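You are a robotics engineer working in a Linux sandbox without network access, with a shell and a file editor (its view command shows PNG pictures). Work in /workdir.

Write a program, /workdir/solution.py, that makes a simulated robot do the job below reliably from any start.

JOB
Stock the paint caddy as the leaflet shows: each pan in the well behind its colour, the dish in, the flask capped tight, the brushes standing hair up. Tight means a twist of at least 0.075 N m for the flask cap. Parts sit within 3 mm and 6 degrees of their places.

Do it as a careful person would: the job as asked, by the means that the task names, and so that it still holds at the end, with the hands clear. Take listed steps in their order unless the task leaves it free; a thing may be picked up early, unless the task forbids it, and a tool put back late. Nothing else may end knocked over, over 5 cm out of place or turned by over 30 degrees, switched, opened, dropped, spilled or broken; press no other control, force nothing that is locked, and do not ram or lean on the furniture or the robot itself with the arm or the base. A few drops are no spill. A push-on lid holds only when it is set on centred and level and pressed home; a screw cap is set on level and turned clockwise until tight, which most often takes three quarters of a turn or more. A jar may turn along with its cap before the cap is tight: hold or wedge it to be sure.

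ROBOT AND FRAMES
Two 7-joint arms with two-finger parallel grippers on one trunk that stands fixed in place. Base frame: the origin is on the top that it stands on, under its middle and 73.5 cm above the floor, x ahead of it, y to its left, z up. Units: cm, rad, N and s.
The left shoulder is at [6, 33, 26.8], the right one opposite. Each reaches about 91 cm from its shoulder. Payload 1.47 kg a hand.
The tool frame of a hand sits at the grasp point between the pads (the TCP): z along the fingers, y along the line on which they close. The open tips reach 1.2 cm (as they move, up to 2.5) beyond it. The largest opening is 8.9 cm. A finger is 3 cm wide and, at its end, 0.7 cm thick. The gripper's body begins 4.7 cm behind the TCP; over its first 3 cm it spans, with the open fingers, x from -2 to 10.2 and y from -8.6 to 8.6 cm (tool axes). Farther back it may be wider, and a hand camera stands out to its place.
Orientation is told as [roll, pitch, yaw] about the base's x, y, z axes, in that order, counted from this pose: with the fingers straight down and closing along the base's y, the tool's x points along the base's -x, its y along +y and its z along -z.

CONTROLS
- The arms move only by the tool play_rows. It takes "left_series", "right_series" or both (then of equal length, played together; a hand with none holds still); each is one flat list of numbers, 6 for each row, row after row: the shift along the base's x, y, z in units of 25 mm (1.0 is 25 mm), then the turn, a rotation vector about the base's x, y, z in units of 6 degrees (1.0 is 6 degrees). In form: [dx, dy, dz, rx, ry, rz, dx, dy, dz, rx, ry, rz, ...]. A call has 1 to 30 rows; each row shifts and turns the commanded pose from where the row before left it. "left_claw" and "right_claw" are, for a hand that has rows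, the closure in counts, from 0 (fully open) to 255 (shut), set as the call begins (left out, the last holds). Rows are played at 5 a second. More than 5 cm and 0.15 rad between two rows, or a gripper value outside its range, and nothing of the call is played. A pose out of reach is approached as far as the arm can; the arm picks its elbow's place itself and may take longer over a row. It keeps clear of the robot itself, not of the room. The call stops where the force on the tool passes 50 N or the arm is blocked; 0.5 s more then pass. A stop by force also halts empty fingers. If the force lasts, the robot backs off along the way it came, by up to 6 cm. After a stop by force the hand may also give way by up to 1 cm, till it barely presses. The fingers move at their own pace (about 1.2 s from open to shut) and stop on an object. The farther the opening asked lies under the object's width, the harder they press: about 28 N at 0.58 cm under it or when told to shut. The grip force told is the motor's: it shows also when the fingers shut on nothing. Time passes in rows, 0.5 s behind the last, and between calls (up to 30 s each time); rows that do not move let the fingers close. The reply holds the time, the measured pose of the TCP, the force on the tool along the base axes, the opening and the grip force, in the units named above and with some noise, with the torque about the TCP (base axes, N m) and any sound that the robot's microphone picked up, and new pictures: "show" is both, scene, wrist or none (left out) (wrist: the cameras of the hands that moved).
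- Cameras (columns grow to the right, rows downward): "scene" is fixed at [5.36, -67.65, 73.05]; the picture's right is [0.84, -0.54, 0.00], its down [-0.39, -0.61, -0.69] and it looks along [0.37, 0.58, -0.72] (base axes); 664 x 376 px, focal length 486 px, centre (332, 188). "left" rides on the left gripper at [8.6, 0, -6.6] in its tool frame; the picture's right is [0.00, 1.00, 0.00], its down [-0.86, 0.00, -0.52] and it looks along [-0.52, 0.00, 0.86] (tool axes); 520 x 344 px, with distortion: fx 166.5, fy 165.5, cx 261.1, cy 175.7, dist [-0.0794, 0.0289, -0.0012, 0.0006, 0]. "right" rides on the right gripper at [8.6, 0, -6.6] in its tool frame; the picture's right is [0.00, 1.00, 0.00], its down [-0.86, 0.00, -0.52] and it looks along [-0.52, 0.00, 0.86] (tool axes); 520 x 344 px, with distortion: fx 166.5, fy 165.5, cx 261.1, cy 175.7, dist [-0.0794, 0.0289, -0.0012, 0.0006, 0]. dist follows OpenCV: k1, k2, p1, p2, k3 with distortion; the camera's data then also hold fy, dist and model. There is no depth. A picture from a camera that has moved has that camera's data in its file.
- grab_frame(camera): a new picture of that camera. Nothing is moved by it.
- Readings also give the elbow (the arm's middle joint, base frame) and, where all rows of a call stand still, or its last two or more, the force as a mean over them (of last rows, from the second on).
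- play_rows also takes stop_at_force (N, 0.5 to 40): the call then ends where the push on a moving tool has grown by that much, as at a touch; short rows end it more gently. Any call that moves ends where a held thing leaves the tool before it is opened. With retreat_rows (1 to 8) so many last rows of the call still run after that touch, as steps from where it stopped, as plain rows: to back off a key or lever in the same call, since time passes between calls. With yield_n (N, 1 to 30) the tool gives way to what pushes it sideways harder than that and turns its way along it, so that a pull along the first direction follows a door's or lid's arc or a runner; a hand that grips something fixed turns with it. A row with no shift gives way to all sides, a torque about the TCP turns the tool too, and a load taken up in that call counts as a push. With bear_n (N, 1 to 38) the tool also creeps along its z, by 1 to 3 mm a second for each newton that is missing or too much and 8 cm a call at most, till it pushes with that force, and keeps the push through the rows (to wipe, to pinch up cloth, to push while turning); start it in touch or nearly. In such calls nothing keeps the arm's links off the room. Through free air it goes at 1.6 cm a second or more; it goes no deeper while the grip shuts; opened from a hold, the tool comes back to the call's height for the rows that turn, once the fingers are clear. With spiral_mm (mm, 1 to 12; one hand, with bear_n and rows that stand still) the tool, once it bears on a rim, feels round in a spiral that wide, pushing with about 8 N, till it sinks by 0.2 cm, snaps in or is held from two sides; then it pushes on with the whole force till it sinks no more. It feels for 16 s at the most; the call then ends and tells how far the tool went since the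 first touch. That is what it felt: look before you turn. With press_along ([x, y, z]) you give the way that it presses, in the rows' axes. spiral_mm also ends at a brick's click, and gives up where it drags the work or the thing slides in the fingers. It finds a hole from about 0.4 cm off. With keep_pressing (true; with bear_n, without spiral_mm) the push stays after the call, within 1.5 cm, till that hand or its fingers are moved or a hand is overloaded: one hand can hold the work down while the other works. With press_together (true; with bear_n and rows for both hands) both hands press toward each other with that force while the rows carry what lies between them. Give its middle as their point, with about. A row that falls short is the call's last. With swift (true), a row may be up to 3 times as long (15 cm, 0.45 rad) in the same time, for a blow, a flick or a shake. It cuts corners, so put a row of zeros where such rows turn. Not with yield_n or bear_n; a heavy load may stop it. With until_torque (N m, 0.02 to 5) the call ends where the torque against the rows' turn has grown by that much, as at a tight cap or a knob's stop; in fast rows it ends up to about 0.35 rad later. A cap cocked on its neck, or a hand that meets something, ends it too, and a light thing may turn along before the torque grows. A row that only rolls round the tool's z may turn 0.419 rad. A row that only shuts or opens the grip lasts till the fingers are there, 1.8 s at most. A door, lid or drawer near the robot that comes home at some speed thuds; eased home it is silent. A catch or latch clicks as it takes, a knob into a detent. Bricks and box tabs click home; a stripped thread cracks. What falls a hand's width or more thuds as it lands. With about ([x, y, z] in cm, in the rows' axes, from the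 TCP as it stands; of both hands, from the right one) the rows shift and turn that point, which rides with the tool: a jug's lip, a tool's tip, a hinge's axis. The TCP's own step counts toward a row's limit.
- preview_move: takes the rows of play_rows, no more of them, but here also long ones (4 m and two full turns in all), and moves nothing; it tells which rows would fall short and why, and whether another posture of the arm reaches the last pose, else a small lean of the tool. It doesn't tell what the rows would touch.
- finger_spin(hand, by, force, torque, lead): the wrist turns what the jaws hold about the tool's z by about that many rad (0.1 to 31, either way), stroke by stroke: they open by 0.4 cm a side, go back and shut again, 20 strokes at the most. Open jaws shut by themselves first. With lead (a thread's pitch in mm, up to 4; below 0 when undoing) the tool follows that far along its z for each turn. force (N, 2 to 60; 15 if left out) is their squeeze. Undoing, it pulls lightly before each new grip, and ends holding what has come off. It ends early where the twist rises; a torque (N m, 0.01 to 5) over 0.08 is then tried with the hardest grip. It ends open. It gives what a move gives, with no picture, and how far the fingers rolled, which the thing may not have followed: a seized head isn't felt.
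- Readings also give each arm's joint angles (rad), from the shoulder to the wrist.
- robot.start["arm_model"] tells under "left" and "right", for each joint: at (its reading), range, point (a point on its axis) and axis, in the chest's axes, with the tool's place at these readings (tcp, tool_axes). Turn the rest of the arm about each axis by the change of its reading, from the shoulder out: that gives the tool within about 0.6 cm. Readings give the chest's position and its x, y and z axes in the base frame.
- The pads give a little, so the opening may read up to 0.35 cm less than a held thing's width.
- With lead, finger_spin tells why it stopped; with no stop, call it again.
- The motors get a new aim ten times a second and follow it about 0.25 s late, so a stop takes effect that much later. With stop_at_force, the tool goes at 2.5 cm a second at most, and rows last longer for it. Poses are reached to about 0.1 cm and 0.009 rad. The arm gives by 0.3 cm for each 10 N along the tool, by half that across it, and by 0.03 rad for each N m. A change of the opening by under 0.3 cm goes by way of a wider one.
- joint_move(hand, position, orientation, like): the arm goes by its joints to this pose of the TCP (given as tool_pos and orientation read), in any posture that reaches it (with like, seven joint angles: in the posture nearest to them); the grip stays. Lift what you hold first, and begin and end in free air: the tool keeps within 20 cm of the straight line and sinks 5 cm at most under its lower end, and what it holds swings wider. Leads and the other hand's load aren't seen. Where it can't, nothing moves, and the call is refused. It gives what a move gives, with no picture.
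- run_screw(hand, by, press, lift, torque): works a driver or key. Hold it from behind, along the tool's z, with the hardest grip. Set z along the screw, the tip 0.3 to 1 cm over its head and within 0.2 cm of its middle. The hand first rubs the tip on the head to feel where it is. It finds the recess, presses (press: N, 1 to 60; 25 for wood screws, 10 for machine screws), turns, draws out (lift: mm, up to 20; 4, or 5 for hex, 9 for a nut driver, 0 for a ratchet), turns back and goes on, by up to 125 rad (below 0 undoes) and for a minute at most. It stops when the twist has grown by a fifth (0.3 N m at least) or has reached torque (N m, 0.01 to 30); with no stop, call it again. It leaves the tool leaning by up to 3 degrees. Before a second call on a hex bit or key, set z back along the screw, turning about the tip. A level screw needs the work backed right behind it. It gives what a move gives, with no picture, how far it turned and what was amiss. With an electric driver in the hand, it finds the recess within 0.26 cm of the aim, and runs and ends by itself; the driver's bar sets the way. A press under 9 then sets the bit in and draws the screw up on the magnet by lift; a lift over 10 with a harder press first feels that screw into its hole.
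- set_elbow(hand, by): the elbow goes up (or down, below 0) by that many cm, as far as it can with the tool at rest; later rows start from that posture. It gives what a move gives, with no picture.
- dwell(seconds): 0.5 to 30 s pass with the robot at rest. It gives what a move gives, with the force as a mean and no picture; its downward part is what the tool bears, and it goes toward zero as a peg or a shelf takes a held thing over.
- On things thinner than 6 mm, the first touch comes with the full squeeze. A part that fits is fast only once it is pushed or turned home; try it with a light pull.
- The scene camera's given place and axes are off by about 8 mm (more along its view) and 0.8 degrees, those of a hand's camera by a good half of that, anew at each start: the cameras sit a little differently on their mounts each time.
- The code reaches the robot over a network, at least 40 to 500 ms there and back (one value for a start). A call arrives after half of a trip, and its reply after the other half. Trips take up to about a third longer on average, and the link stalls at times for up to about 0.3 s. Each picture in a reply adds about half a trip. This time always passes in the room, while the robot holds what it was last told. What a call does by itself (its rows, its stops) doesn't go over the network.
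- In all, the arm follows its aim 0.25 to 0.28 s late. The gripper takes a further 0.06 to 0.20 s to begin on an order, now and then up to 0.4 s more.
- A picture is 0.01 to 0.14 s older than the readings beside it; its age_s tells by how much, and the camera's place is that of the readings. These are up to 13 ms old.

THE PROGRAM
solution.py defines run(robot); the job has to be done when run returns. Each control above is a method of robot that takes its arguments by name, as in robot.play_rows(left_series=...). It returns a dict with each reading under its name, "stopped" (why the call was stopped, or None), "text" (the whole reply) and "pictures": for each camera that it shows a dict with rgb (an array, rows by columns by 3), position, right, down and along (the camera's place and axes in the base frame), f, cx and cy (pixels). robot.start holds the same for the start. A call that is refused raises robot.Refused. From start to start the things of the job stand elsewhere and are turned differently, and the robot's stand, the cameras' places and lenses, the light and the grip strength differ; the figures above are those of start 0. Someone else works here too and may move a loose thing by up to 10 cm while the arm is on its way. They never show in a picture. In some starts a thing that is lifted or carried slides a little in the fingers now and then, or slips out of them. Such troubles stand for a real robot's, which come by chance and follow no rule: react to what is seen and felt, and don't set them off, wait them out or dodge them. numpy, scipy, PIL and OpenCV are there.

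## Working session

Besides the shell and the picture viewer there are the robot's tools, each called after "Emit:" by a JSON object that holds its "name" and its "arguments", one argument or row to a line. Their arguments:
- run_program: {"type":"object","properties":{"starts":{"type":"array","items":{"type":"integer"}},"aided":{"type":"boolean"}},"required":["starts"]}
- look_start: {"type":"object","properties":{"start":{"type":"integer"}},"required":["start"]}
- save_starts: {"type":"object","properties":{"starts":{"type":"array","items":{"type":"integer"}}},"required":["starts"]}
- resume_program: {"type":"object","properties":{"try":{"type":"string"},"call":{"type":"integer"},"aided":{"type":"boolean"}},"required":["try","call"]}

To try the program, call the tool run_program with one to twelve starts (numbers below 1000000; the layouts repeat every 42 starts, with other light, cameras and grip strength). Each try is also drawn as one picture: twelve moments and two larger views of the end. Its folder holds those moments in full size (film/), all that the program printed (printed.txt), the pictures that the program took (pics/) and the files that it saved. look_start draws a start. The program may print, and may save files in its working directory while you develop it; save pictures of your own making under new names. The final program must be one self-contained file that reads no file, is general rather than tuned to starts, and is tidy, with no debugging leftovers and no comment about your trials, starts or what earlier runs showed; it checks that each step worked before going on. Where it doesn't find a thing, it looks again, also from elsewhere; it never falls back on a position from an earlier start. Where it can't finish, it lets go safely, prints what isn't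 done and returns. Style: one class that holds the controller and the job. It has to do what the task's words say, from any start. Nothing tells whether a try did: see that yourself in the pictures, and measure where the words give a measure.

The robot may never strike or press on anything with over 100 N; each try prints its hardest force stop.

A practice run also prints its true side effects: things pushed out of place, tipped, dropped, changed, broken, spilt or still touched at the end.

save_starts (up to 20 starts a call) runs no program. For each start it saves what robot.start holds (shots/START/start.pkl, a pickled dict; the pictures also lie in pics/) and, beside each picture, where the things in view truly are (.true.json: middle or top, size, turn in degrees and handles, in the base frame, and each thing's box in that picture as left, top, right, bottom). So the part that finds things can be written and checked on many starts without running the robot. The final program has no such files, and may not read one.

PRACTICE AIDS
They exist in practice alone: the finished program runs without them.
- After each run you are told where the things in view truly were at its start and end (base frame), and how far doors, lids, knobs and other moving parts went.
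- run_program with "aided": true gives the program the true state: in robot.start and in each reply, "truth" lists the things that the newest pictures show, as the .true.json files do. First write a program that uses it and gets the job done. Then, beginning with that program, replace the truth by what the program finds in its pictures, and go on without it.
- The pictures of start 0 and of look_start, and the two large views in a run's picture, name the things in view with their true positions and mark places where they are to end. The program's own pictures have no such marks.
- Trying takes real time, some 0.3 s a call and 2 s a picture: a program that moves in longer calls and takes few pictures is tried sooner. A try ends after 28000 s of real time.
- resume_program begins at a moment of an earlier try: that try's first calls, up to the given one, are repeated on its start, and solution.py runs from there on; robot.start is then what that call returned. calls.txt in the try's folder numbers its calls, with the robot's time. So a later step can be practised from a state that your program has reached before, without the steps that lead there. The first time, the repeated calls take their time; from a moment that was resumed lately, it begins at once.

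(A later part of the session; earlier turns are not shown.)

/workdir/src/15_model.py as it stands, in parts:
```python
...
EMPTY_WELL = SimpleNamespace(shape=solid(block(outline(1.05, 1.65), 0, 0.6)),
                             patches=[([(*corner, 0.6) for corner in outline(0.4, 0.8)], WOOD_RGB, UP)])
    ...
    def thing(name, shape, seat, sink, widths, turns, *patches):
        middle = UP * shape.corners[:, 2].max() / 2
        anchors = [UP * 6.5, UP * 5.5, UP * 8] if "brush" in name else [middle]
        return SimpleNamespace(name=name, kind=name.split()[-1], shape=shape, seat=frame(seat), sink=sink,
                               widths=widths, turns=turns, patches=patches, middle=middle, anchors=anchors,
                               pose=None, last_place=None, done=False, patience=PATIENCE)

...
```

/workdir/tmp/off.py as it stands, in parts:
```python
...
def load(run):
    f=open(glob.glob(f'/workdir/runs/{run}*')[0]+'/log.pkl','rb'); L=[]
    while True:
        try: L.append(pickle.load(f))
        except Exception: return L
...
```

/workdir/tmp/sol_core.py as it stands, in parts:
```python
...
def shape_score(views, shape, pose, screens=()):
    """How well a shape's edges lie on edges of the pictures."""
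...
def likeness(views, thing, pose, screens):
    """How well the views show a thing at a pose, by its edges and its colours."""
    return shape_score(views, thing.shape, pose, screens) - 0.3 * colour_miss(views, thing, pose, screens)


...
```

```bash
cd /workdir && ls && cat build.sh && wc -l src/* && cat src/50_see.py
```

```text
build.sh
pics
runs
shots
solution.py
src
start0
tmp
#!/bin/bash
# build.sh [tail files...]  -> solution.py
cd /workdir
cat src/[0-8]*.py > tmp/sol_core.py
if [ $# -eq 0 ]; then cat tmp/sol_core.py src/99_run.py > solution.py; else cat tmp/sol_core.py "$@" > solution.py; fi
python3 -c "import ast;ast.parse(open('solution.py').read())"
   14 src/00_head.py
  194 src/10_geom.py
   80 src/12_robot.py
  101 src/15_model.py
  197 src/20_vision.py
   88 src/25_caddy.py
  192 src/30_search.py
   55 src/35_grasp.py
  175 src/40_ctrl.py
  179 src/50_see.py
  102 src/60_plan.py
  187 src/70_handle.py
    4 src/99_run.py
 1568 total

    # ------------------------------------------------------------ seeing

    def look(self, hand):
        picture = self.robot.grab_frame(camera=hand)["pictures"][hand]
        return make_view(picture, self.arms[hand].mount, self.opening(hand))

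    def look_from(self, hand, polars):
        """Views from these stances, or from higher up and nearer to the arm where there is no room."""
        self.make_way(hand)
        arm, views = self.arms[hand], []
        for radius, bearing, z, pitch, yaw in polars:
            for step in np.arange(0, 16, 2):
                stance = self.from_polar(hand, (max(radius - step, min(radius, 30)), bearing, z + step, pitch, yaw))
                if self.elbow_room(hand, stance) > 3 and self.is_clear(hand, [tool_frame(stance)], 2, FULL_OPENING):
                    break
            self.travel(hand, stance, None if arm.load else FULL_OPENING)
            views.append(self.look(hand))
        return views

    def look_around(self, hand, point):
        """Views of a point from four sides, at two slants, from above whatever may stand there."""
        radius, bearing = self.polar(hand, np.r_[point[:3], 0, 0])[:2]
        lowest, polars = 0 if self.on_caddy(point) else TRANSIT_HEIGHTS[hand], []
        if any(thing.kind == "brush" and thing.done for thing in self.things):
            lowest = ABOVE_BRUSHES
        for outward, across, z, pitch, yaw in ROUND_VIEWS:
            reach = np.clip(radius + outward, 28, 52)
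            polars.append((reach, bearing + across / reach, max(z, lowest), pitch, yaw))
        return self.look_from(hand, polars)

    def screens(self, without=None):
        """The hulls of the caddy and of the things, which may hide one another."""
        return placed_hulls(CADDY, self.caddy) + [
            hull for thing in self.things if thing.pose is not None and thing is not without
            for hull in placed_hulls(thing.shape, thing.pose)]

    def seat(self, thing):
        return self.caddy @ thing.seat

    def is_vacant(self, seat):
        return all(thing.pose is None or length((thing.pose - seat)[:3, 3]) > 1 for thing in self.things)

    def on_caddy(self, points):
        return (abs(apply(inverse(self.caddy), points)[..., :2]) < CADDY.corners.max(0)[:2]).all(-1)

    def note(self, thing, pose):
        """Take down where a thing is, or with None that this is not known, and whether it is done."""
        thing.pose, thing.done = pose, False
        if pose is not None:
            thing.last_place = apply(pose, thing.middle)
            thing.done = misfit(thing, pose, self.seat(thing)) < 0.1 and (thing.kind != "cap" or self.cap_is_tight)

    def move_caddy(self, pose):
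        """Take down a new pose of the caddy and of all that is on it."""
        riders = [thing for thing in self.things if thing.pose is not None and self.on_caddy(thing.last_place)]
        change, self.caddy = pose @ inverse(self.caddy), pose
        for thing in riders:
            self.note(thing, change @ thing.pose)

    def find_caddy(self, hand, calibrate=False):
        """Fit the caddy, and if asked the hand's camera, to the caddy's marks; returns the views, if they agree."""
        arm, place = self.arms[hand], self.caddy[:3, 3]
        for attempt in range(4):
            views = self.look_around(hand, place)
            for anew in (False, True):
                caddy, mount = spot_caddy(views) if anew else self.caddy, np.zeros(6) if calibrate else None
                for reach in (1.3, 0.6, 0.3):
                    caddy, mount, agreeing, expected = fit_caddy(views, caddy, reach, mount)
                if agreeing >= max(24 if calibrate else 10, expected / 4):
                    self.move_caddy(caddy)
                    arm.mount = mount if calibrate else arm.mount
                    return views
            place = spot_caddy(views + (self.look_from(hand, SURVEYS[hand]) if attempt else []))[:3, 3]
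        return []

    def track_caddy(self, views, load=()):
        """Tells whether the caddy is still about where it was, by its marks, which it follows, or by its outline."""
        screens = [*self.screens(), *load]
        caddy, _, agreeing, expected = fit_caddy(views, self.caddy, 0.5, screens=screens)
        if agreeing >= max(3, expected / 3):
            self.move_caddy(caddy)
            return True
        return expected < 12 and shape_score(views, CADDY, self.caddy, screens[1:]) > (0.3 if agreeing else 0.5)

    def find_things(self, views, grid, anyhow):
        """Place those of the missing things that the views show over a grid, lying as usual or else anyhow."""
        for _, group in itertools.groupby(self.missing(), lambda thing: id(thing.shape)):
            group, rests = list(group), []
            tilts, floors = (ways[:None if anyhow else 1] for ways in WAYS_TO_LIE[group[0].kind])
            for floor in floors:
                allowed = self.on_caddy(grid) == (floor >= CADDY_TOP)
                for hull in (hull for shape, pose in self.obstacles() for hull in placed_hulls(shape, pose)):
                    allowed[allowed] = outside(hull, grid[allowed] + (floor + 0.5) * UP)
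                rests += [(tilt, grid + floor * UP, allowed, 0.17 + 0.08 * anyhow + 0.05 * (tilt != tilts[0]))
                          for tilt in tilts]
            for thing, pose in identify(views, group, rests, self.screens(), self.caddy[:3, 3]):
                near = nearest_views(views, apply(pose, thing.middle))
                self.note(thing, fit_tilt(near, thing, pose, self.screens()) if anyhow else pose)

    def survey(self):
        """Find the caddy, calibrate both cameras on it and find the rest; tells whether the caddy was found."""
        views = self.look_from("right", SURVEYS["right"])
        self.caddy = spot_caddy(views)
        close = self.find_caddy("right", calibrate=True)
        if not close:
            return False
        for view in views:
            remount(view, self.arms["right"].mount)
        views += close
        self.leaflets = find_leaflets(views)
        close = self.find_caddy("left", calibrate=True)
        if close:
            views += close + self.look_from("left", SURVEYS["left"])
            self.leaflets = find_leaflets(views)
        self.find_things(views, map_grid(), anyhow=False)
        self.bare_places = [thing.last_place[:2] for thing in self.things
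                            if thing.pose is not None and thing.kind != "brush"]
        return True

    def find_again(self, views, thing):
        """The thing's pose in views from close by, or None if it is not about where it should be."""
        screens, yaws = self.screens(thing), (0, *np.arange(-4, 5) / 10) if thing.turns < 12 else (0,)
        poses = [nudged(thing.pose, thing.middle, spin=yaw * UP) for yaw in yaws]
        pose = refine(views, thing, scan_shape(views, thing.shape, poses, shift_grid(0.6, 0.1), screens, 0.05), screens)
        shown = shape_score(views, thing.shape, pose, screens) > 0.2 and colour_miss(views, thing, pose, screens) < 0.5
        return pose if shown else None

    def find_in_seat(self, views, thing, seat):
        """The seat if the views show the thing in it, its pose if it is caught on the rim there, or else None.

        A brush may lean in its hole, the clear flask has but faint edges, and an empty well looks much like a pan.
        """
        screens, pose = self.screens(thing), seat
        if thing.kind == "brush":
            poses = [nudged(seat, UP, spin=lean) for lean in shift_grid(0.08, 0.01)]
            pose = scan_shape(views, thing.shape, poses, np.zeros((1, 3)), screens)
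        least = {"flask": 0.0, "brush": 0.22}.get(thing.kind, 0.14) + 0.06 * (not thing.done)
        if thing.kind == "pan":
            least = max(least, likeness(views, EMPTY_WELL, seat, screens) - 0.16)
        if likeness(views, thing, pose, screens) < least:
            return None
        return fit_perch(views, thing, seat, screens) if thing.kind in ("pan", "dish") else seat

    def review(self, spot=None):
        """Look around a spot, or over the whole table, and take down anew where the caddy and the things there are."""
        hand = "right" if spot is not None and spot[1] < 5 else "left"
        if spot is None:
            views = self.look_from("right", SURVEYS["right"]) + self.look_from("left", SURVEYS["left"])
        else:
            views = self.look_around(hand, spot)
        if not self.track_caddy(views):
            views += self.find_caddy(hand)
        for thing in self.things:
            close = spot is not None and thing.pose is not None and length((thing.last_place - spot)[:2]) < 14
            near = nearest_views(views, thing.last_place) if close else []
            if len(near) > 1 and self.on_caddy(thing.last_place):
                self.note(thing, self.find_in_seat(near, thing, thing.pose) if thing.done else None)
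            elif len(near) > 1:
                self.note(thing, self.find_again(near, thing))
        for thing in self.missing():
            for seat in (self.seat(other) for other in (thing, *self.things) if other.shape is thing.shape):
                near = nearest_views(views, apply(seat, thing.middle))
                if thing.pose is None and len(near) > 1 and self.is_vacant(seat):
                    self.note(thing, self.find_in_seat(near, thing, seat))
        self.find_things(views, map_grid() if spot is None else map_grid(spot, 17, 17), anyhow=True)

    def persist(self, thing):
        """Count one more try at a thing; tells whether there is patience and time left for it."""
        thing.patience -= 1
        return thing.patience >= 0 and self.readings["t"] < self.robot.start["t"] + TIME_LIMIT

    def search(self, thing):
        """Look for a thing where it was last, on the caddy, over the whole table and round about, till it is found."""
        last = self.caddy[:3, 3] if thing.last_place is None else thing.last_place
        round_about = [last + turn(yaw) @ (10, 10, 0) for yaw in np.arange(4) * np.pi / 2]
        for spot in (last, self.caddy[:3, 3], None, *round_about):
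            if thing.pose is None and self.persist(thing):
                self.review(spot)
```

```bash
cd /workdir && cat src/30_search.py && cat src/15_model.py && cat tmp/e6.py tmp/e7.py tmp/s8.py
```

```text
# ---------------------------------------------------------------- searching the table

MAP_STEP, DIRECTIONS = 0.15, 12


def map_grid(middle=(31, -19), half_x=31, half_y=59):
    """Points of a map of the table, in rows along x."""
    x, y = np.meshgrid(np.arange(-half_x, half_x, MAP_STEP), np.arange(-half_y, half_y, MAP_STEP))
    return np.dstack([x + middle[0], y + middle[1], 0 * x])


def edge_maps(views, grid):
    """For each of the directions, how well the views agree on an edge at each point of a level grid."""
    angles = np.arange(DIRECTIONS, dtype=np.float32) * np.pi / DIRECTIONS
    total, weights = np.zeros((DIRECTIONS, *grid.shape[:2]), np.float32), np.full(grid.shape[:2], 0.15, np.float32)
    for view in views:
        pixels = np.float32(project(view, grid))
        shown = is_free(view, pixels)
        per_y, per_x = (slope[shown] for slope in np.gradient(pixels, axis=(0, 1)))
        weight = np.minimum(abs(per_x[:, 0] * per_y[:, 1] - per_x[:, 1] * per_y[:, 0]), 1.5)
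        weight *= unit(view.pose[:3, 3] - grid[shown])[:, 2] ** 2
        tensor = edge_tensor(view, pixels[shown])
        for layer, angle in zip(total, angles):
            normals = unit(np.cos(angle) * per_x + np.sin(angle) * per_y)[:, ::-1] * np.float32([1, -1])
            layer[shown] += weight * edge_match(tensor, normals)
        weights[shown] += weight
    return total / weights


def outline_peaks(maps, ring, yaws, allowed):
    """The cells at which an outline lies best on the edge maps, the best first, each with the outline's yaw."""
    flat, margin = solid(block(ring, 0, 0.1)), int(length(ring).max() / MAP_STEP) + 2
    points, sides = (values[flat.points[:, 2] == 0, :2] for values in (flat.points, flat.along))
    padded, (rows, columns) = np.pad(maps, ((0, 0), (margin, margin), (margin, margin))), allowed.shape
    best, best_yaw = np.zeros((2, rows, columns), np.float32)
    for yaw in yaws:
        cells = np.round(points @ turn(yaw)[:2, :2].T / MAP_STEP).astype(int) + margin
        directions = np.round((heading(sides.T) + yaw) * DIRECTIONS / np.pi).astype(int) % DIRECTIONS
        score = sum(padded[k, i:i + rows, j:j + columns] for k, (j, i) in zip(directions, cells)) / len(points)
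        best_yaw[score > best], best = yaw, np.maximum(best, score * allowed)
    peaks = np.argwhere((best == cv2.dilate(best, np.ones((13, 13)))) & (best > 0.12))
    return [(cell, float(best_yaw[cell])) for cell in sorted(map(tuple, peaks), key=lambda cell: -best[cell])]


def find_leaflets(views):
    """Poses of the leaflets that lean at the back, found by the step to white along their feet."""
    step, rises, weights = 0.25, 0, 0.5
    for view in views:
        patch, valid = plane_patch(view, frame((53, -10, 0)), 16, 70, step)
        level = np.log(np.maximum(patch.mean(2), view.table.mean()) + 10)
        valid = valid[:, 4:] & valid[:, :-4] & (view.pose[0, 3] < 50)
        rises, weights = rises + (level[:, 4:] - level[:, :-4]).clip(-0.1, 0.35) * valid, weights + valid
    rise, leaflets = np.float32(rises / weights), []
    x, y = np.meshgrid(*[np.arange(-84, 85) * step] * 2)
    yaws = np.radians(np.arange(-24, 25, 1.5))
    lines = [np.float32(np.maximum(1 - abs(x * np.cos(yaw) + y * np.sin(yaw)) / step, 0) * (np.hypot(x, y) < 21))
             for yaw in yaws]
    scores = np.array([cv2.filter2D(rise, -1, line / line.sum(), borderType=cv2.BORDER_CONSTANT) for line in lines])
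    scores[:, :, :28] = 0
    while scores.max() > 0.12:
        number, row, column = np.unravel_index(scores.argmax(), scores.shape)
        leaflets.append(frame((37.5 + column * step, row * step - 80, 0), turn(yaws[number])))
        scores[:, max(row - 150, 0):row + 150] = 0
    return leaflets


def nearest_views(views, point, count=4):
    """The views that show a point from nearest by."""
    shown = [view for view in views if is_free(view, project(view, point)[None])[0]]
    return sorted(shown, key=lambda view: length(view.pose[:3, 3] - point))[:count]


def colour_miss(views, thing, pose, screens=()):
    """How far the colours at a pose are from the thing's own; faces that do not look up are too dark to tell."""
    misses = []
    for points, colour, face in thing.patches:
        seen, points = [], apply(pose, points)
        for view in views if face is None or pose[2, :3] @ face > 0.55 else ():
            shown, sight = in_sight(view, points, screens), unit(view.pose[:3, 3] - points[0])
            if shown.mean() > 0.3 and (face is None or sight @ pose[:3, :3] @ face > 0.3):
                seen.append(colour_traits(np.median(sample(view.rgb, project(view, points[shown])), 0), view.table))
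        if seen:
            misses.append(colour_gap(np.median(seen, 0), colour))
    return np.mean(misses) if misses else 9.0


def likeness(views, thing, pose, screens):
    """How well the views show a thing at a pose, by its edges and its colours."""
    return shape_score(views, thing.shape, pose, screens) - 0.3 * colour_miss(views, thing, pose, screens)


def refine(views, thing, pose, screens=(), rise=1e-3, lean=1e-3):
    """A thing's pose fitted to the views; rise and lean tell how unsure its height and its tilt are."""
    def pose_of(values):
        return nudged(pose, thing.middle, values[:3], values[3:])

    return pose_of(fit_shape(views, thing.shape, pose_of, (0.5, 0.5, rise, lean, lean, 0.2), screens))


def fit_hold(view, thing, hold, anchor, sideways):
    """Where a thing now sits between the jaws: closing shifts it sideways, carrying lets it sink and pivot.

    One camera cannot tell how far the thing is along its line of sight, so that part of the fit is left out.
    """
    closing, start = view.tool[:3, 1], view.tool @ hold
    ways = np.array([np.cross(closing, UP), -UP, unit(apply(start, anchor) - view.pose[:3, 3])])
    shifts = np.outer(np.arange(-24, 25) / 20, ways[0]) if sideways else np.outer(np.arange(-4, 20) / 20, ways[1])
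    start = scan_shape([view], thing.shape, [start], shifts, toll=0.15)

    def pose_of(values):
        return nudged(start, anchor, values[:3] @ ways, values[3] * closing)

    spreads = (0.3, 1e-3, 0.3, 0.01) if sideways else (0.02, 0.3, 0.3, 0.01)
    pose = pose_of(fit_shape([view], thing.shape, pose_of, spreads) * (1, 1, 0, 1))
    if thing.kind == "brush":
        poses = [nudged(view.tool @ hold, anchor, spin=pivot * closing) for pivot in (0, *np.arange(-20, 21) / 50)]
        slipped = scan_shape([view], thing.shape, poses, shift_grid(0.9, 0.075)[:, :2] @ ways[:2], toll=0.03)
        pose = slipped if score_gain([view], thing.shape, slipped, pose) > 0.12 else pose
    return inverse(view.tool) @ pose


def fit_tilt(views, thing, pose, screens):
    """The pose of a thing that lies aslant, if that suits the views much better than the level pose."""
    shifts = 0.15 * np.array(list(itertools.product(range(-2, 3), range(-2, 3), range(-4, 5))))
    level_axes, aslant = [axis for axis in pose[:3, :3].T if abs(axis[2]) < 0.5], pose
    for axis in level_axes * 2:
        poses = [nudged(aslant, thing.middle, spin=angle * axis) for angle in (0, *np.linspace(-0.4, 0.4, 17))]
        aslant = scan_shape(views, thing.shape, poses, shifts, screens, toll=0.02)
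    aslant = refine(views, thing, aslant, screens, rise=0.3, lean=0.05)
    return aslant if score_gain(views, thing.shape, aslant, pose, screens) > 0.08 and aslant[2, 3] > -0.3 else pose


def fit_perch(views, thing, seat, screens):
    """The pose of a thing that is caught on its seat's rim or tipped over in it, if the views favour that."""
    perches = [frame(thing.sink * UP, turn(yaw)) for yaw in (-0.15, 0.15)]
    for yaw in np.arange(8) * np.pi / 4:
        side = turn(yaw)[:, 0]
        reach = (thing.shape.corners @ side).max()
        perches.append(nudged(frame(), -reach * side, 0.2 * side, np.cross(side, UP) * thing.sink / 2 / reach))
    tipped = [grounded(thing.shape, frame(axes=turn(0, tilt)) @ frame(-thing.middle))
              for tilt in np.outer((-1, 1), np.linspace(0.55, np.pi / 2, 7)).ravel()]
    level, perch, tipped = (scan_shape(views, thing.shape, seat @ np.array(poses), shift_grid(0.15, 0.075), screens)
                            for poses in ([frame()], perches, tipped))
    if thing.kind == "dish":
        fitted = refine(views, thing, perch, screens, rise=0.3, lean=0.1)
        return fitted if lean_of(fitted) > 0.06 and score_gain(views, thing.shape, fitted, level, screens) > 0 else seat
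    for pose, least_gain in ((tipped, 0.0 if len(views) > 2 else 0.065), (perch, 0.065)):
        if score_gain(views, thing.shape, pose, level, screens) > least_gain:
            return refine(views, thing, pose, screens, rise=0.3, lean=0.1)
    return seat


def rough_poses(views, thing, tilt, grid, allowed, count):
    """Poses at which the outline of a thing that is tipped over by tilt shows on a level grid, with their views."""
    body = thing.shape.corners if thing.kind == "pan" else thing.shape.piece_corners[0]
    lying = grounded(thing.shape, frame(axes=turn(0, *tilt)) @ frame(-(body.min(0) + body.max(0)) / 2))
    (ring, height), span, half = thing.shape.top, 2 * np.pi / thing.turns, np.ptp(body, axis=0) / 2
    toppled = tilt in (ON_SIDE, ON_END)
    if toppled:
        half_x, half_y, half_z = abs(lying[:3, :3]) @ half
        ring, height, span = outline(half_x, half_y), half_z * (2 if thing.turns < 12 else 1), np.pi
    yaws = np.arange(0, span, 0.25 / length(ring).max() if span > 1 else 1)
    for cell, yaw in outline_peaks(edge_maps(views, grid + height * UP), ring, yaws, allowed)[:count]:
        near = nearest_views(views, grid[cell])
        for flip in (0, np.pi)[:1 + toppled] if len(near) > 1 else ():
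            pose = frame(grid[cell], turn(yaw + flip)) @ lying
            slides = np.arange(-half[2] / 2, half[2] / 2, 0.15)[:, None] * pose[:3, 2]
            yield (scan_shape(near, thing.shape, [pose], slides) if toppled else pose), near


def identify(views, things, rests, screens, centre):
    """Which of the things, all of one shape, the views show: pairs of a thing and its pose.

    Each rest is a way to lie: a tilt, a grid, its allowed points and a toll for being unlikely.
    Far from the centre of the work a match has to be better.
    """
    sort, found = things[0], []
    for tilt, grid, allowed, toll in rests:
        for pose, near in rough_poses(views, sort, tilt, grid, allowed, 20 if sort.kind in ("pan", "brush") else 5):
            if min(colour_miss(near, thing, pose, screens) for thing in things) < 0.7:
                pose = refine(near, sort, pose, screens, rise=0.3 if tilt in (ON_SIDE, ON_END) else 1e-3)
                remoteness = max(length(pose[:2, 3] - centre[:2]) - 40, 0)
                found.append((pose, near, toll + 0.01 * remoteness - shape_score(near, sort.shape, pose, screens)))
    middles = np.array([apply(pose, sort.middle)[:2] for pose, _, _ in found])
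    costs, poses = np.zeros((len(things), len(found) + len(things))), {}
    for (i, thing), (middle, (pose, near, cost)) in itertools.product(enumerate(things), zip(middles, found)):
        cell, cost = (i, np.argmax(length(middles - middle) < 1)), cost + 0.7 * colour_miss(near, thing, pose, screens)
        if cost < costs[cell]:
            costs[cell], poses[cell] = cost, pose
    return [(things[i], poses[i, j]) for i, j in zip(*linear_sum_assignment(costs)) if (i, j) in poses]


# ---------------------------------------------------------------- the things

# Colours as they look beside the table's grey; the paints are in the leaflet's order.
TABLE_RGB = np.array([118.0, 121.0, 130.0])
WOOD_RGB, WHITE_RGB, CAP_RGB, HAIR_RGB = (200, 165, 118), (200, 201, 205), (55, 95, 190), (108, 72, 52)
PAINTS = {"blue": (52, 80, 184), "purple": (102, 52, 142), "pink": (225, 131, 177), "red": (190, 46, 48),
          "orange": (219, 116, 50), "yellow": (216, 190, 46), "black": (46, 46, 49), "grey": (128, 132, 139),
          "brown": (101, 64, 47), "beige": (207, 179, 135), "green": (53, 130, 55), "teal": (47, 148, 151)}
HANDLES = {"black": (50, 50, 53), "blue": (54, 70, 142), "red": (146, 48, 50)}

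# The caddy in its own frame: x along the rows toward the dish, y toward the brush holes.
CADDY_TOP = 2.8
WELLS = {colour: (2.8 - 2.8 * (i % 6), 1.6 if i < 6 else -4.0) for i, colour in enumerate(PAINTS)}
DISH_PLACE, FLASK_PLACE = (9.1, -3.5), (9.1, 4.1)
HOLES = {"black": (1.5, 5.7), "blue": (-4.5, 5.7), "red": (-10.5, 5.7)}
BRUSH_RADII = {"black": 0.55, "blue": 0.45, "red": 0.35}
MARKS = ([("label", colour, (x, y - 2.45, CADDY_TOP)) for colour, (x, y) in WELLS.items()]
         + [("dot", colour, (x + 1.6, y, CADDY_TOP)) for colour, (x, y) in HOLES.items()]
         + [("hole", colour, (x, y, CADDY_TOP)) for colour, (x, y) in HOLES.items()])
MARK_PLACES = np.array([place for _, _, place in MARKS])
THREAD_LENGTH, THREAD_PITCH_MM, CAP_TORQUE = 0.83, 2.8, 0.12
# How many grasps and searches are spent on one thing, and how long the whole job may take.
PATIENCE, TIME_LIMIT = 12, 3000.0

# How each kind of thing may be tipped over (pitch, roll) and the heights of what it may lie on, the usual ones first.
UPRIGHT, ON_SIDE, ON_END, ON_HEAD = (0, 0), (np.pi / 2, 0), (0, np.pi / 2), (np.pi, 0)
BRUSH_REST, WELL_FLOOR, PANS_TOP, FLASK_NECK = 1.35, 2.2, 3.63, 7.0
WAYS_TO_LIE = {"pan": ((UPRIGHT, ON_SIDE, ON_END, ON_HEAD), (0, CADDY_TOP, PANS_TOP)),
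               "dish": ((UPRIGHT, ON_HEAD), (0, CADDY_TOP, PANS_TOP)),
               "flask": ((UPRIGHT, ON_SIDE), (0, CADDY_TOP, PANS_TOP)),
               "cap": ((UPRIGHT, ON_SIDE, ON_HEAD), (0, CADDY_TOP, PANS_TOP, FLASK_NECK)),
               "brush": ((ON_SIDE,), (BRUSH_REST, 0, CADDY_TOP, PANS_TOP))}

CADDY = solid(block(outline(13.5, 7.5), 0, CADDY_TOP),
              marks=[(circle(2.85) + DISH_PLACE, CADDY_TOP), (outline(1.75, 1.75) + FLASK_PLACE, CADDY_TOP)])
LEAFLET = solid([(outline(20, 21.5) + (20, 0), 0, "sharp"), (outline(12, 21.5) + (28, 0), 27.5, "sharp")], spacing=1.0)
PAN = solid([(outline(0.91, 1.51), 0.87, None), (outline(0.91, 1.51), 1.43, "sharp")],
            block(outline(0.98, 1.57), 0, 0.87))
DISH = solid([(circle(2.75), 0, None), (circle(2.84), 1.78, "sharp")], marks=[(circle(2.5), 1.78)])
FLASK = solid(block(outline(1.69, 1.69, 0.39), 0, 4.68), [(circle(1.11), 4.68, None), (circle(1.11), 6.17, "sharp")],
              marks=[(circle(0.86), 6.17)])
CAP = solid(block(circle(1.4), 0, 1.4))
EMPTY_WELL = SimpleNamespace(shape=solid(block(outline(1.05, 1.65), 0, 0.6)),
                             patches=[([(*corner, 0.6) for corner in outline(0.4, 0.8)], WOOD_RGB, UP)])


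def brush_shape(radius):
    """A brush standing on its end: handle, ferrule and hair."""
    def levels(*rows):
        return [(circle(share * radius), z, rim) for share, z, rim in rows]

    return solid(levels((0.7, 0, "soft"), (1, 0.4 * radius, "soft"), (1, 8, None), (0.88, 11.35, "sharp")),
                 levels((0.86, 11.35, None), (0.68, 13.75, "sharp")),
                 levels((0.62, 13.75, None), (0.76, 14.35, None), (0.52, 15.1, None), (0.08, 16, None)))


def list_things():
    """The things of the job in the leaflet's order.

    Each has its seat in the caddy's frame, how far it sinks from the rim into that seat, its widths
    in the jaws along its y and x, the number of turns in which it looks the same (12 if round), and
    patches of points with their colour and the way that they face, or None if they show from anywhere.
    It is held at one of its anchors.
    """
    def thing(name, shape, seat, sink, widths, turns, *patches):
        middle = UP * shape.corners[:, 2].max() / 2
        anchors = [UP * 6.5, UP * 5.5, UP * 8] if "brush" in name else [middle]
        return SimpleNamespace(name=name, kind=name.split()[-1], shape=shape, seat=frame(seat), sink=sink,
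                               widths=widths, turns=turns, patches=patches, middle=middle, anchors=anchors,
                               pose=None, last_place=None, done=False, patience=PATIENCE)

    def patch(half_x, half_y, z):
        return [(x * half_x, y * half_y, z) for x in (-1, 0, 1) for y in (-1, -0.5, 0, 0.5, 1)]

    def band(half_x, half_y, z, colour):
        return [(np.outer((-0.5, 0, 0.5), np.cross(UP, side)) + side * (half_x, half_y, 0) + z * UP, colour, side)
                for side in np.array([(1, 0, 0), (0, 1, 0), (-1, 0, 0), (0, -1, 0)])]

    pans = [thing(colour + " pan", PAN, (*well, WELL_FLOOR), 0.6, (3.2, 2.0), 2,
                  (patch(0.5, 1.0, 1.43), PAINTS[colour], UP), (patch(0.5, 1.0, 0), WHITE_RGB, -UP),
                  *band(0.91, 1.51, 1.15, PAINTS[colour]), *band(0.98, 1.57, 0.43, WHITE_RGB))
            for colour, well in WELLS.items()]
    brushes = [thing(colour + " brush", brush_shape(radius), (*HOLES[colour], 0.6), 2.2, (2 * radius,), 12,
                     (np.outer(range(3, 11), UP), HANDLES[colour], None),
                     (np.outer((14.2, 14.4, 14.6), UP), HAIR_RGB, None))
               for colour, radius in BRUSH_RADII.items()]
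    return [*pans,
            thing("dish", DISH, (*DISH_PLACE, WELL_FLOOR), 0.6, (5.55,), 12, (patch(1.2, 1.2, 0.8), WHITE_RGB, None)),
            thing("flask", FLASK, (*FLASK_PLACE, 1.2), 1.6, (3.4, 3.4), 4,
                  ([(*corner, 4.68) for corner in outline(1.2, 1.2)], WHITE_RGB, None)),
            thing("cap", CAP, (*FLASK_PLACE, 6.3), 0.0, (2.85,), 12, (patch(0.6, 0.6, 1.4), CAP_RGB, None)),
            *brushes]


def misfit(thing, pose, other_pose):
    """About how far a thing's corners go between two poses, whichever of its like sides is in front."""
    ends = np.outer((0, 2), thing.middle)
    twist = wrap(heading((inverse(pose) @ other_pose)[:, 0]), 2 * np.pi / thing.turns) * (thing.turns < 12)
    return length(apply(pose, ends) - apply(other_pose, ends)).max() + 1.5 * abs(twist)
"features of empty and filled wells"
from r1 import *
out=[]
RIM=solid(block(outline(1.05,1.65),0.55,0.6)); 
for a in sys.argv[2:]:
    r,s=a.split('_'); c,L,E,m,G,e=setup(r,s); cnt=0; pans=c.things[:12]; jobs=[]
    cal=[x for x in E if x[1]=='calib']
    for x in cal[:2]: jobs.append((x[3],[g for g in G if g<=x[0]][-4:],None,None))
    for i,ev in enumerate(E):
        end=next((x for x in E[i+1:] if x[1]=='state'),None)
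        if end is None: break
        if ev[1]=='before' and ev[5] is not None and length((np.array(ev[5])-end[2][:3,3])[:2])<16:
            cnt+=1
            if cnt<=3: jobs.append((end[2],[g for g in G if ev[0]<g<=end[0]][:4],None,end[4]))
        elif ev[1]=='placed' and 'pan' in ev[2]: jobs.append((end[2],[ev[0]],ev[2],end[4]))
    for caddy,idx,name,st in jobs:
        c.caddy=caddy; vs=[view_at(L,g,m) for g in idx]; tru={t['name']:t for v in vs for t in v.truth or []}; full={}
        for t in pans:
            k=[x for n,x in tru.items() if n.endswith(t.name.replace(' pan',' paint pan'))]; seat=c.seat(t)
            full[t.name]=bool(length(np.array(k[0]['centre'])-apply(seat,t.middle))<.5) if k else bool(st and st[t.name][1] and r<'025')
            t.pose=seat if full[t.name] else None; t.last_place=apply(seat,t.middle)
        for t in pans:
            if name and t.name!=name and (full[t.name] or length(t.last_place-next(x for x in pans if x.name==name).last_place)>3): continue
            near=nearest_views(vs,t.last_place); seat=c.seat(t); sc=c.screens(t)
            if len(near)<min(2,len(vs)): continue
            f=[shape_score(near,PAN,seat,sc),shape_score(near,EMPTY_WELL.shape,seat,sc),colour_miss(near,EMPTY_WELL,seat,sc),colour_miss(near,t,seat,sc)]+[colour_miss(near,p,seat,sc) for p in pans]
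            out.append((a,idx[0],len(near),name is not None,t.name,full[t.name],f))
    print(a,len(out),flush=True); pickle.dump(out,open(sys.argv[1],'wb'))
import pickle,numpy as np
np.set_printoptions(suppress=True,precision=2,linewidth=200)
R=pickle.load(open('f1.pkl','rb'))+pickle.load(open('f2.pkl','rb'))
F=np.array([r[6] for r in R]); full=np.array([r[5] for r in R]); one=np.array([r[3] for r in R])
wood=np.array([r[4] in('beige pan','brown pan') for r in R]); q=[0,.5,2,10,50,90,98,99.5,100]
own=np.where(full,F[:,3],F[:,4:].min(1)); merit=F[:,0]-.3*own; v=merit-(F[:,1]-.3*F[:,2])
for lab,sel in (('single',one),('multi',~one)):
    print(lab); print('   full ',np.percentile(v[sel&full],q)); print('   fullw',np.percentile(v[sel&full&wood],q)); print('   empty',np.percentile(v[sel&~full&(merit>.14)],q))
for i in np.flatnonzero((full&(v<-.08))|(~full&(v>-.2)&(merit>.14))): print(R[i][:6],F[i,:4],round(own[i],2),round(v[i],2))
"find_in_seat on recorded views"
from r1 import *
for a in sys.argv[1:]:
    r,s=a.split('_'); c,L,E,m,G,e=setup(r,s); cnt=0; out=[]
    for i,ev in enumerate(E):
        end=next((x for x in E[i+1:] if x[1]=='state'),None)
        if end is None: break
        c.caddy=end[2]
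        if ev[1]=='before' and ev[5] is not None and c.on_caddy(np.array(ev[5])):
            cnt+=1
            if cnt>2: continue
            idx=[g for g in G if ev[0]<g<=end[0]][:4]
        elif ev[1]=='placed' and ev[0]<520: idx=[ev[0]]
        else: continue
        vs=[view_at(L,g,m) for g in idx]; tru={t['name']:t for v in vs for t in v.truth or []}; st={}
        for t in c.things:
            k=[x for n,x in tru.items() if n.endswith(t.name.replace(' pan',' paint pan'))]
            seat=c.seat(t); st[t.name]=k[0]['tilt'] if k and length(np.array(k[0]['centre'])-apply(seat,t.middle))<.8 else None
            t.done=bool(st[t.name] is not None or end[4][t.name][1]); t.pose=seat if t.done else None; t.last_place=apply(seat,t.middle)
        for t in c.things:
            if len(vs)==1 and t.name!=ev[2]: continue
            near=nearest_views(vs,t.last_place)
            if not near: continue
            seat=c.seat(t); p=c.find_in_seat(near,t,seat); res='seat' if p is seat else 'none' if p is None else 'perch'
            exp='none' if not t.done else 'perch' if (st[t.name] or 0)>3 and t.kind!='brush' else 'seat'
            out.append(res==exp)
            if res!=exp: print('  ',s,ev[0],len(vs),t.name,'exp',exp,'got',res,st[t.name],flush=True)
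    print(a,sum(out),len(out),flush=True)
```

```bash
cd /workdir/tmp && cat > e8.py <<'E'
import pickle,numpy as np
np.set_printoptions(suppress=True,precision=2,linewidth=200)
R=pickle.load(open('f1.pkl','rb'))+pickle.load(open('f2.pkl','rb'))
F=np.array([r[6] for r in R]); full=np.array([r[5] for r in R]); one=np.array([r[3] for r in R])
own=np.where(full,F[:,3],F[:,4:].min(1)); merit=F[:,0]-.3*own
print('n', (one&full).sum(), (one&~full).sum(), (~one&full).sum(), (~one&~full).sum())
for wo,wr in ((0,0),(0,.3),(.3,.3),(.15,.15),(0,.15),(0.1,0.3)):
    v=F[:,0]-wo*own-(F[:,1]-wr*F[:,2]); print('own',wo,'rival',wr)
    for lab,sel in (('single',one),('multi',~one)):
        f=np.sort(v[sel&full]); e=np.sort(v[sel&~full&(merit>.2)])[::-1]
        print('  ',lab,'full low',f[:8],' empty high',e[:10],len(e))
E
python3 e8.py
```

```text
n 267 251 505 992
own 0 rival 0
   single full low [-0.06 -0.05 -0.03 -0.02 -0.01  0.01  0.02  0.05]  empty high [-0.06 -0.07 -0.13 -0.16 -0.17 -0.19 -0.21 -0.22 -0.22 -0.22] 97
   multi full low [-0.17 -0.17 -0.16 -0.16 -0.16 -0.16 -0.16 -0.16]  empty high [-0.12 -0.16 -0.16 -0.17 -0.17 -0.19 -0.2  -0.22 -0.23 -0.23] 290
own 0 rival 0.3
   single full low [0.07 0.08 0.1  0.12 0.17 0.22 0.22 0.23]  empty high [ 0.12  0.12  0.05  0.   -0.01 -0.04 -0.05 -0.07 -0.07 -0.07] 97
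   multi full low [-0.07 -0.07 -0.06 -0.06 -0.06 -0.06 -0.06 -0.06]  empty high [-0.08 -0.1  -0.13 -0.14 -0.15 -0.17 -0.18 -0.19 -0.19 -0.19] 290
own 0.3 rival 0.3
   single full low [0.05 0.05 0.08 0.09 0.09 0.13 0.14 0.14]  empty high [ 0.09  0.08  0.02 -0.05 -0.06 -0.12 -0.13 -0.13 -0.13 -0.15] 97
   multi full low [-0.19 -0.17 -0.16 -0.15 -0.15 -0.14 -0.13 -0.12]  empty high [-0.12 -0.14 -0.16 -0.18 -0.18 -0.19 -0.21 -0.22 -0.23 -0.24] 290
own 0.15 rival 0.15
   single full low [0.   0.01 0.01 0.03 0.09 0.1  0.12 0.12]  empty high [ 0.01  0.01 -0.07 -0.11 -0.13 -0.13 -0.17 -0.18 -0.19 -0.19] 97
   multi full low [-0.14 -0.13 -0.13 -0.13 -0.13 -0.13 -0.13 -0.12]  empty high [-0.12 -0.15 -0.16 -0.17 -0.18 -0.19 -0.21 -0.22 -0.23 -0.23] 290
own 0 rival 0.15
   single full low [0.01 0.01 0.04 0.05 0.12 0.12 0.13 0.16]  empty high [ 0.03  0.02 -0.06 -0.08 -0.11 -0.11 -0.16 -0.16 -0.16 -0.17] 97
   multi full low [-0.12 -0.12 -0.11 -0.11 -0.11 -0.11 -0.1  -0.1 ]  empty high [-0.1  -0.13 -0.14 -0.16 -0.16 -0.18 -0.19 -0.2  -0.21 -0.21] 290
own 0.1 rival 0.3
   single full low [0.07 0.08 0.08 0.11 0.14 0.2  0.2  0.2 ]  empty high [ 0.11  0.11  0.04 -0.02 -0.02 -0.07 -0.09 -0.09 -0.1  -0.1 ] 97
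   multi full low [-0.11 -0.1  -0.09 -0.08 -0.07 -0.07 -0.07 -0.07]  empty high [-0.1  -0.12 -0.14 -0.15 -0.16 -0.17 -0.19 -0.2  -0.2  -0.21] 290
```

```bash
cd /workdir && python3 - <<'E'
p='src/50_see.py'; s=open(p).read()
old='''        if thing.kind == "pan":
            least = max(least, likeness(views, EMPTY_WELL, seat, screens) - 0.16)
        if likeness(views, thing, pose, screens) < least:
            return None
'''
new='''        if likeness(views, thing, pose, screens) < least:
            return None
        emptiness = likeness(views, EMPTY_WELL, seat, screens) if thing.kind == "pan" else -np.inf
        if shape_score(views, thing.shape, pose, screens) < emptiness - 0.14:
            return None
'''
assert old in s; open(p,'w').write(s.replace(old,new))
E
./build.sh; cat tmp/r1.py; ls runs | tail -70; nproc
```

```text
"regression of the first survey"
from v import *
import time, sol_core as S
def setup(r,s):
    L,E,m,G=light(r,s)
    class R: start=L[0][2]
    c=CaddyStocker(R); e=[e for e in E if e[1]=='things'][0]; c.leaflets=e[3]; c.caddy=[e for e in E if e[1]=='calib'][1][3]
    return c,L,E,m,G,e
if __name__=='__main__':
  for a in sys.argv[1:]:
    r,s=a.split('_'); c,L,E,m,G,e=setup(r,s); vs=[view_at(L,i,m) for i in G if i<=e[0]]
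    t0=time.time(); c.find_things(vs,map_grid(),False); dt=time.time()-t0
    d={t.name:(None if t.pose is None or e[2][t.name] is None else round(misfit(t,t.pose,e[2][t.name]),2)) for t in c.things}
    sc=[]
    for t in c.things:
        if t.pose is not None:
            near=nearest_views(vs,t.last_place); sc.append((round(float(shape_score(near,t.shape,t.pose,c.screens(t))-.7*colour_miss(near,t,t.pose,c.screens(t))),2),t.name))
    print(a,'%.0fs'%dt,'diff',{k:v and float(v) for k,v in d.items() if v is None or v>.15},'worst',sorted(sc)[:4],flush=True)
    T=[v for k,v in truth(int(s)).items() if 'brush' in k]; t=c.things[-1]
    if T: print('   red brush err new',(t.last_place-T[0]['centre'])@t.pose[:3,:3],'old',(apply(e[2][t.name],t.middle)-T[0]['centre'])@t.pose[:3,:3])
016_start67
016_start74
017_start57
018_start47
018_start50
018_start54
018_start57
018_start63
018_start74
019_start43
019_start50
019_start54
019_start57
019_start63
019_start74
020_start101
020_start104
020_start107
020_start112
020_start118
020_start120
020_start122
020_start124
020_start84
020_start87
020_start88
020_start93
021_start132
021_start136
021_start137
021_start139
021_start140
021_start142
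021_start143
021_start144
021_start148
022_start142
023_start142
023_start150
023_start152
023_start155
023_start156
023_start157
023_start159
023_start161
023_start162
023_start163
024_start165
024_start166
024_start167
024_start168
024_start170
024_start173
024_start175
024_start187
024_start191
024_start193
025_start0
025_start1
025_start12
025_start2
025_start5
025_start7
026_start0
026_start1
026_start19
026_start2
026_start23
026_start7
027_start194
2
```

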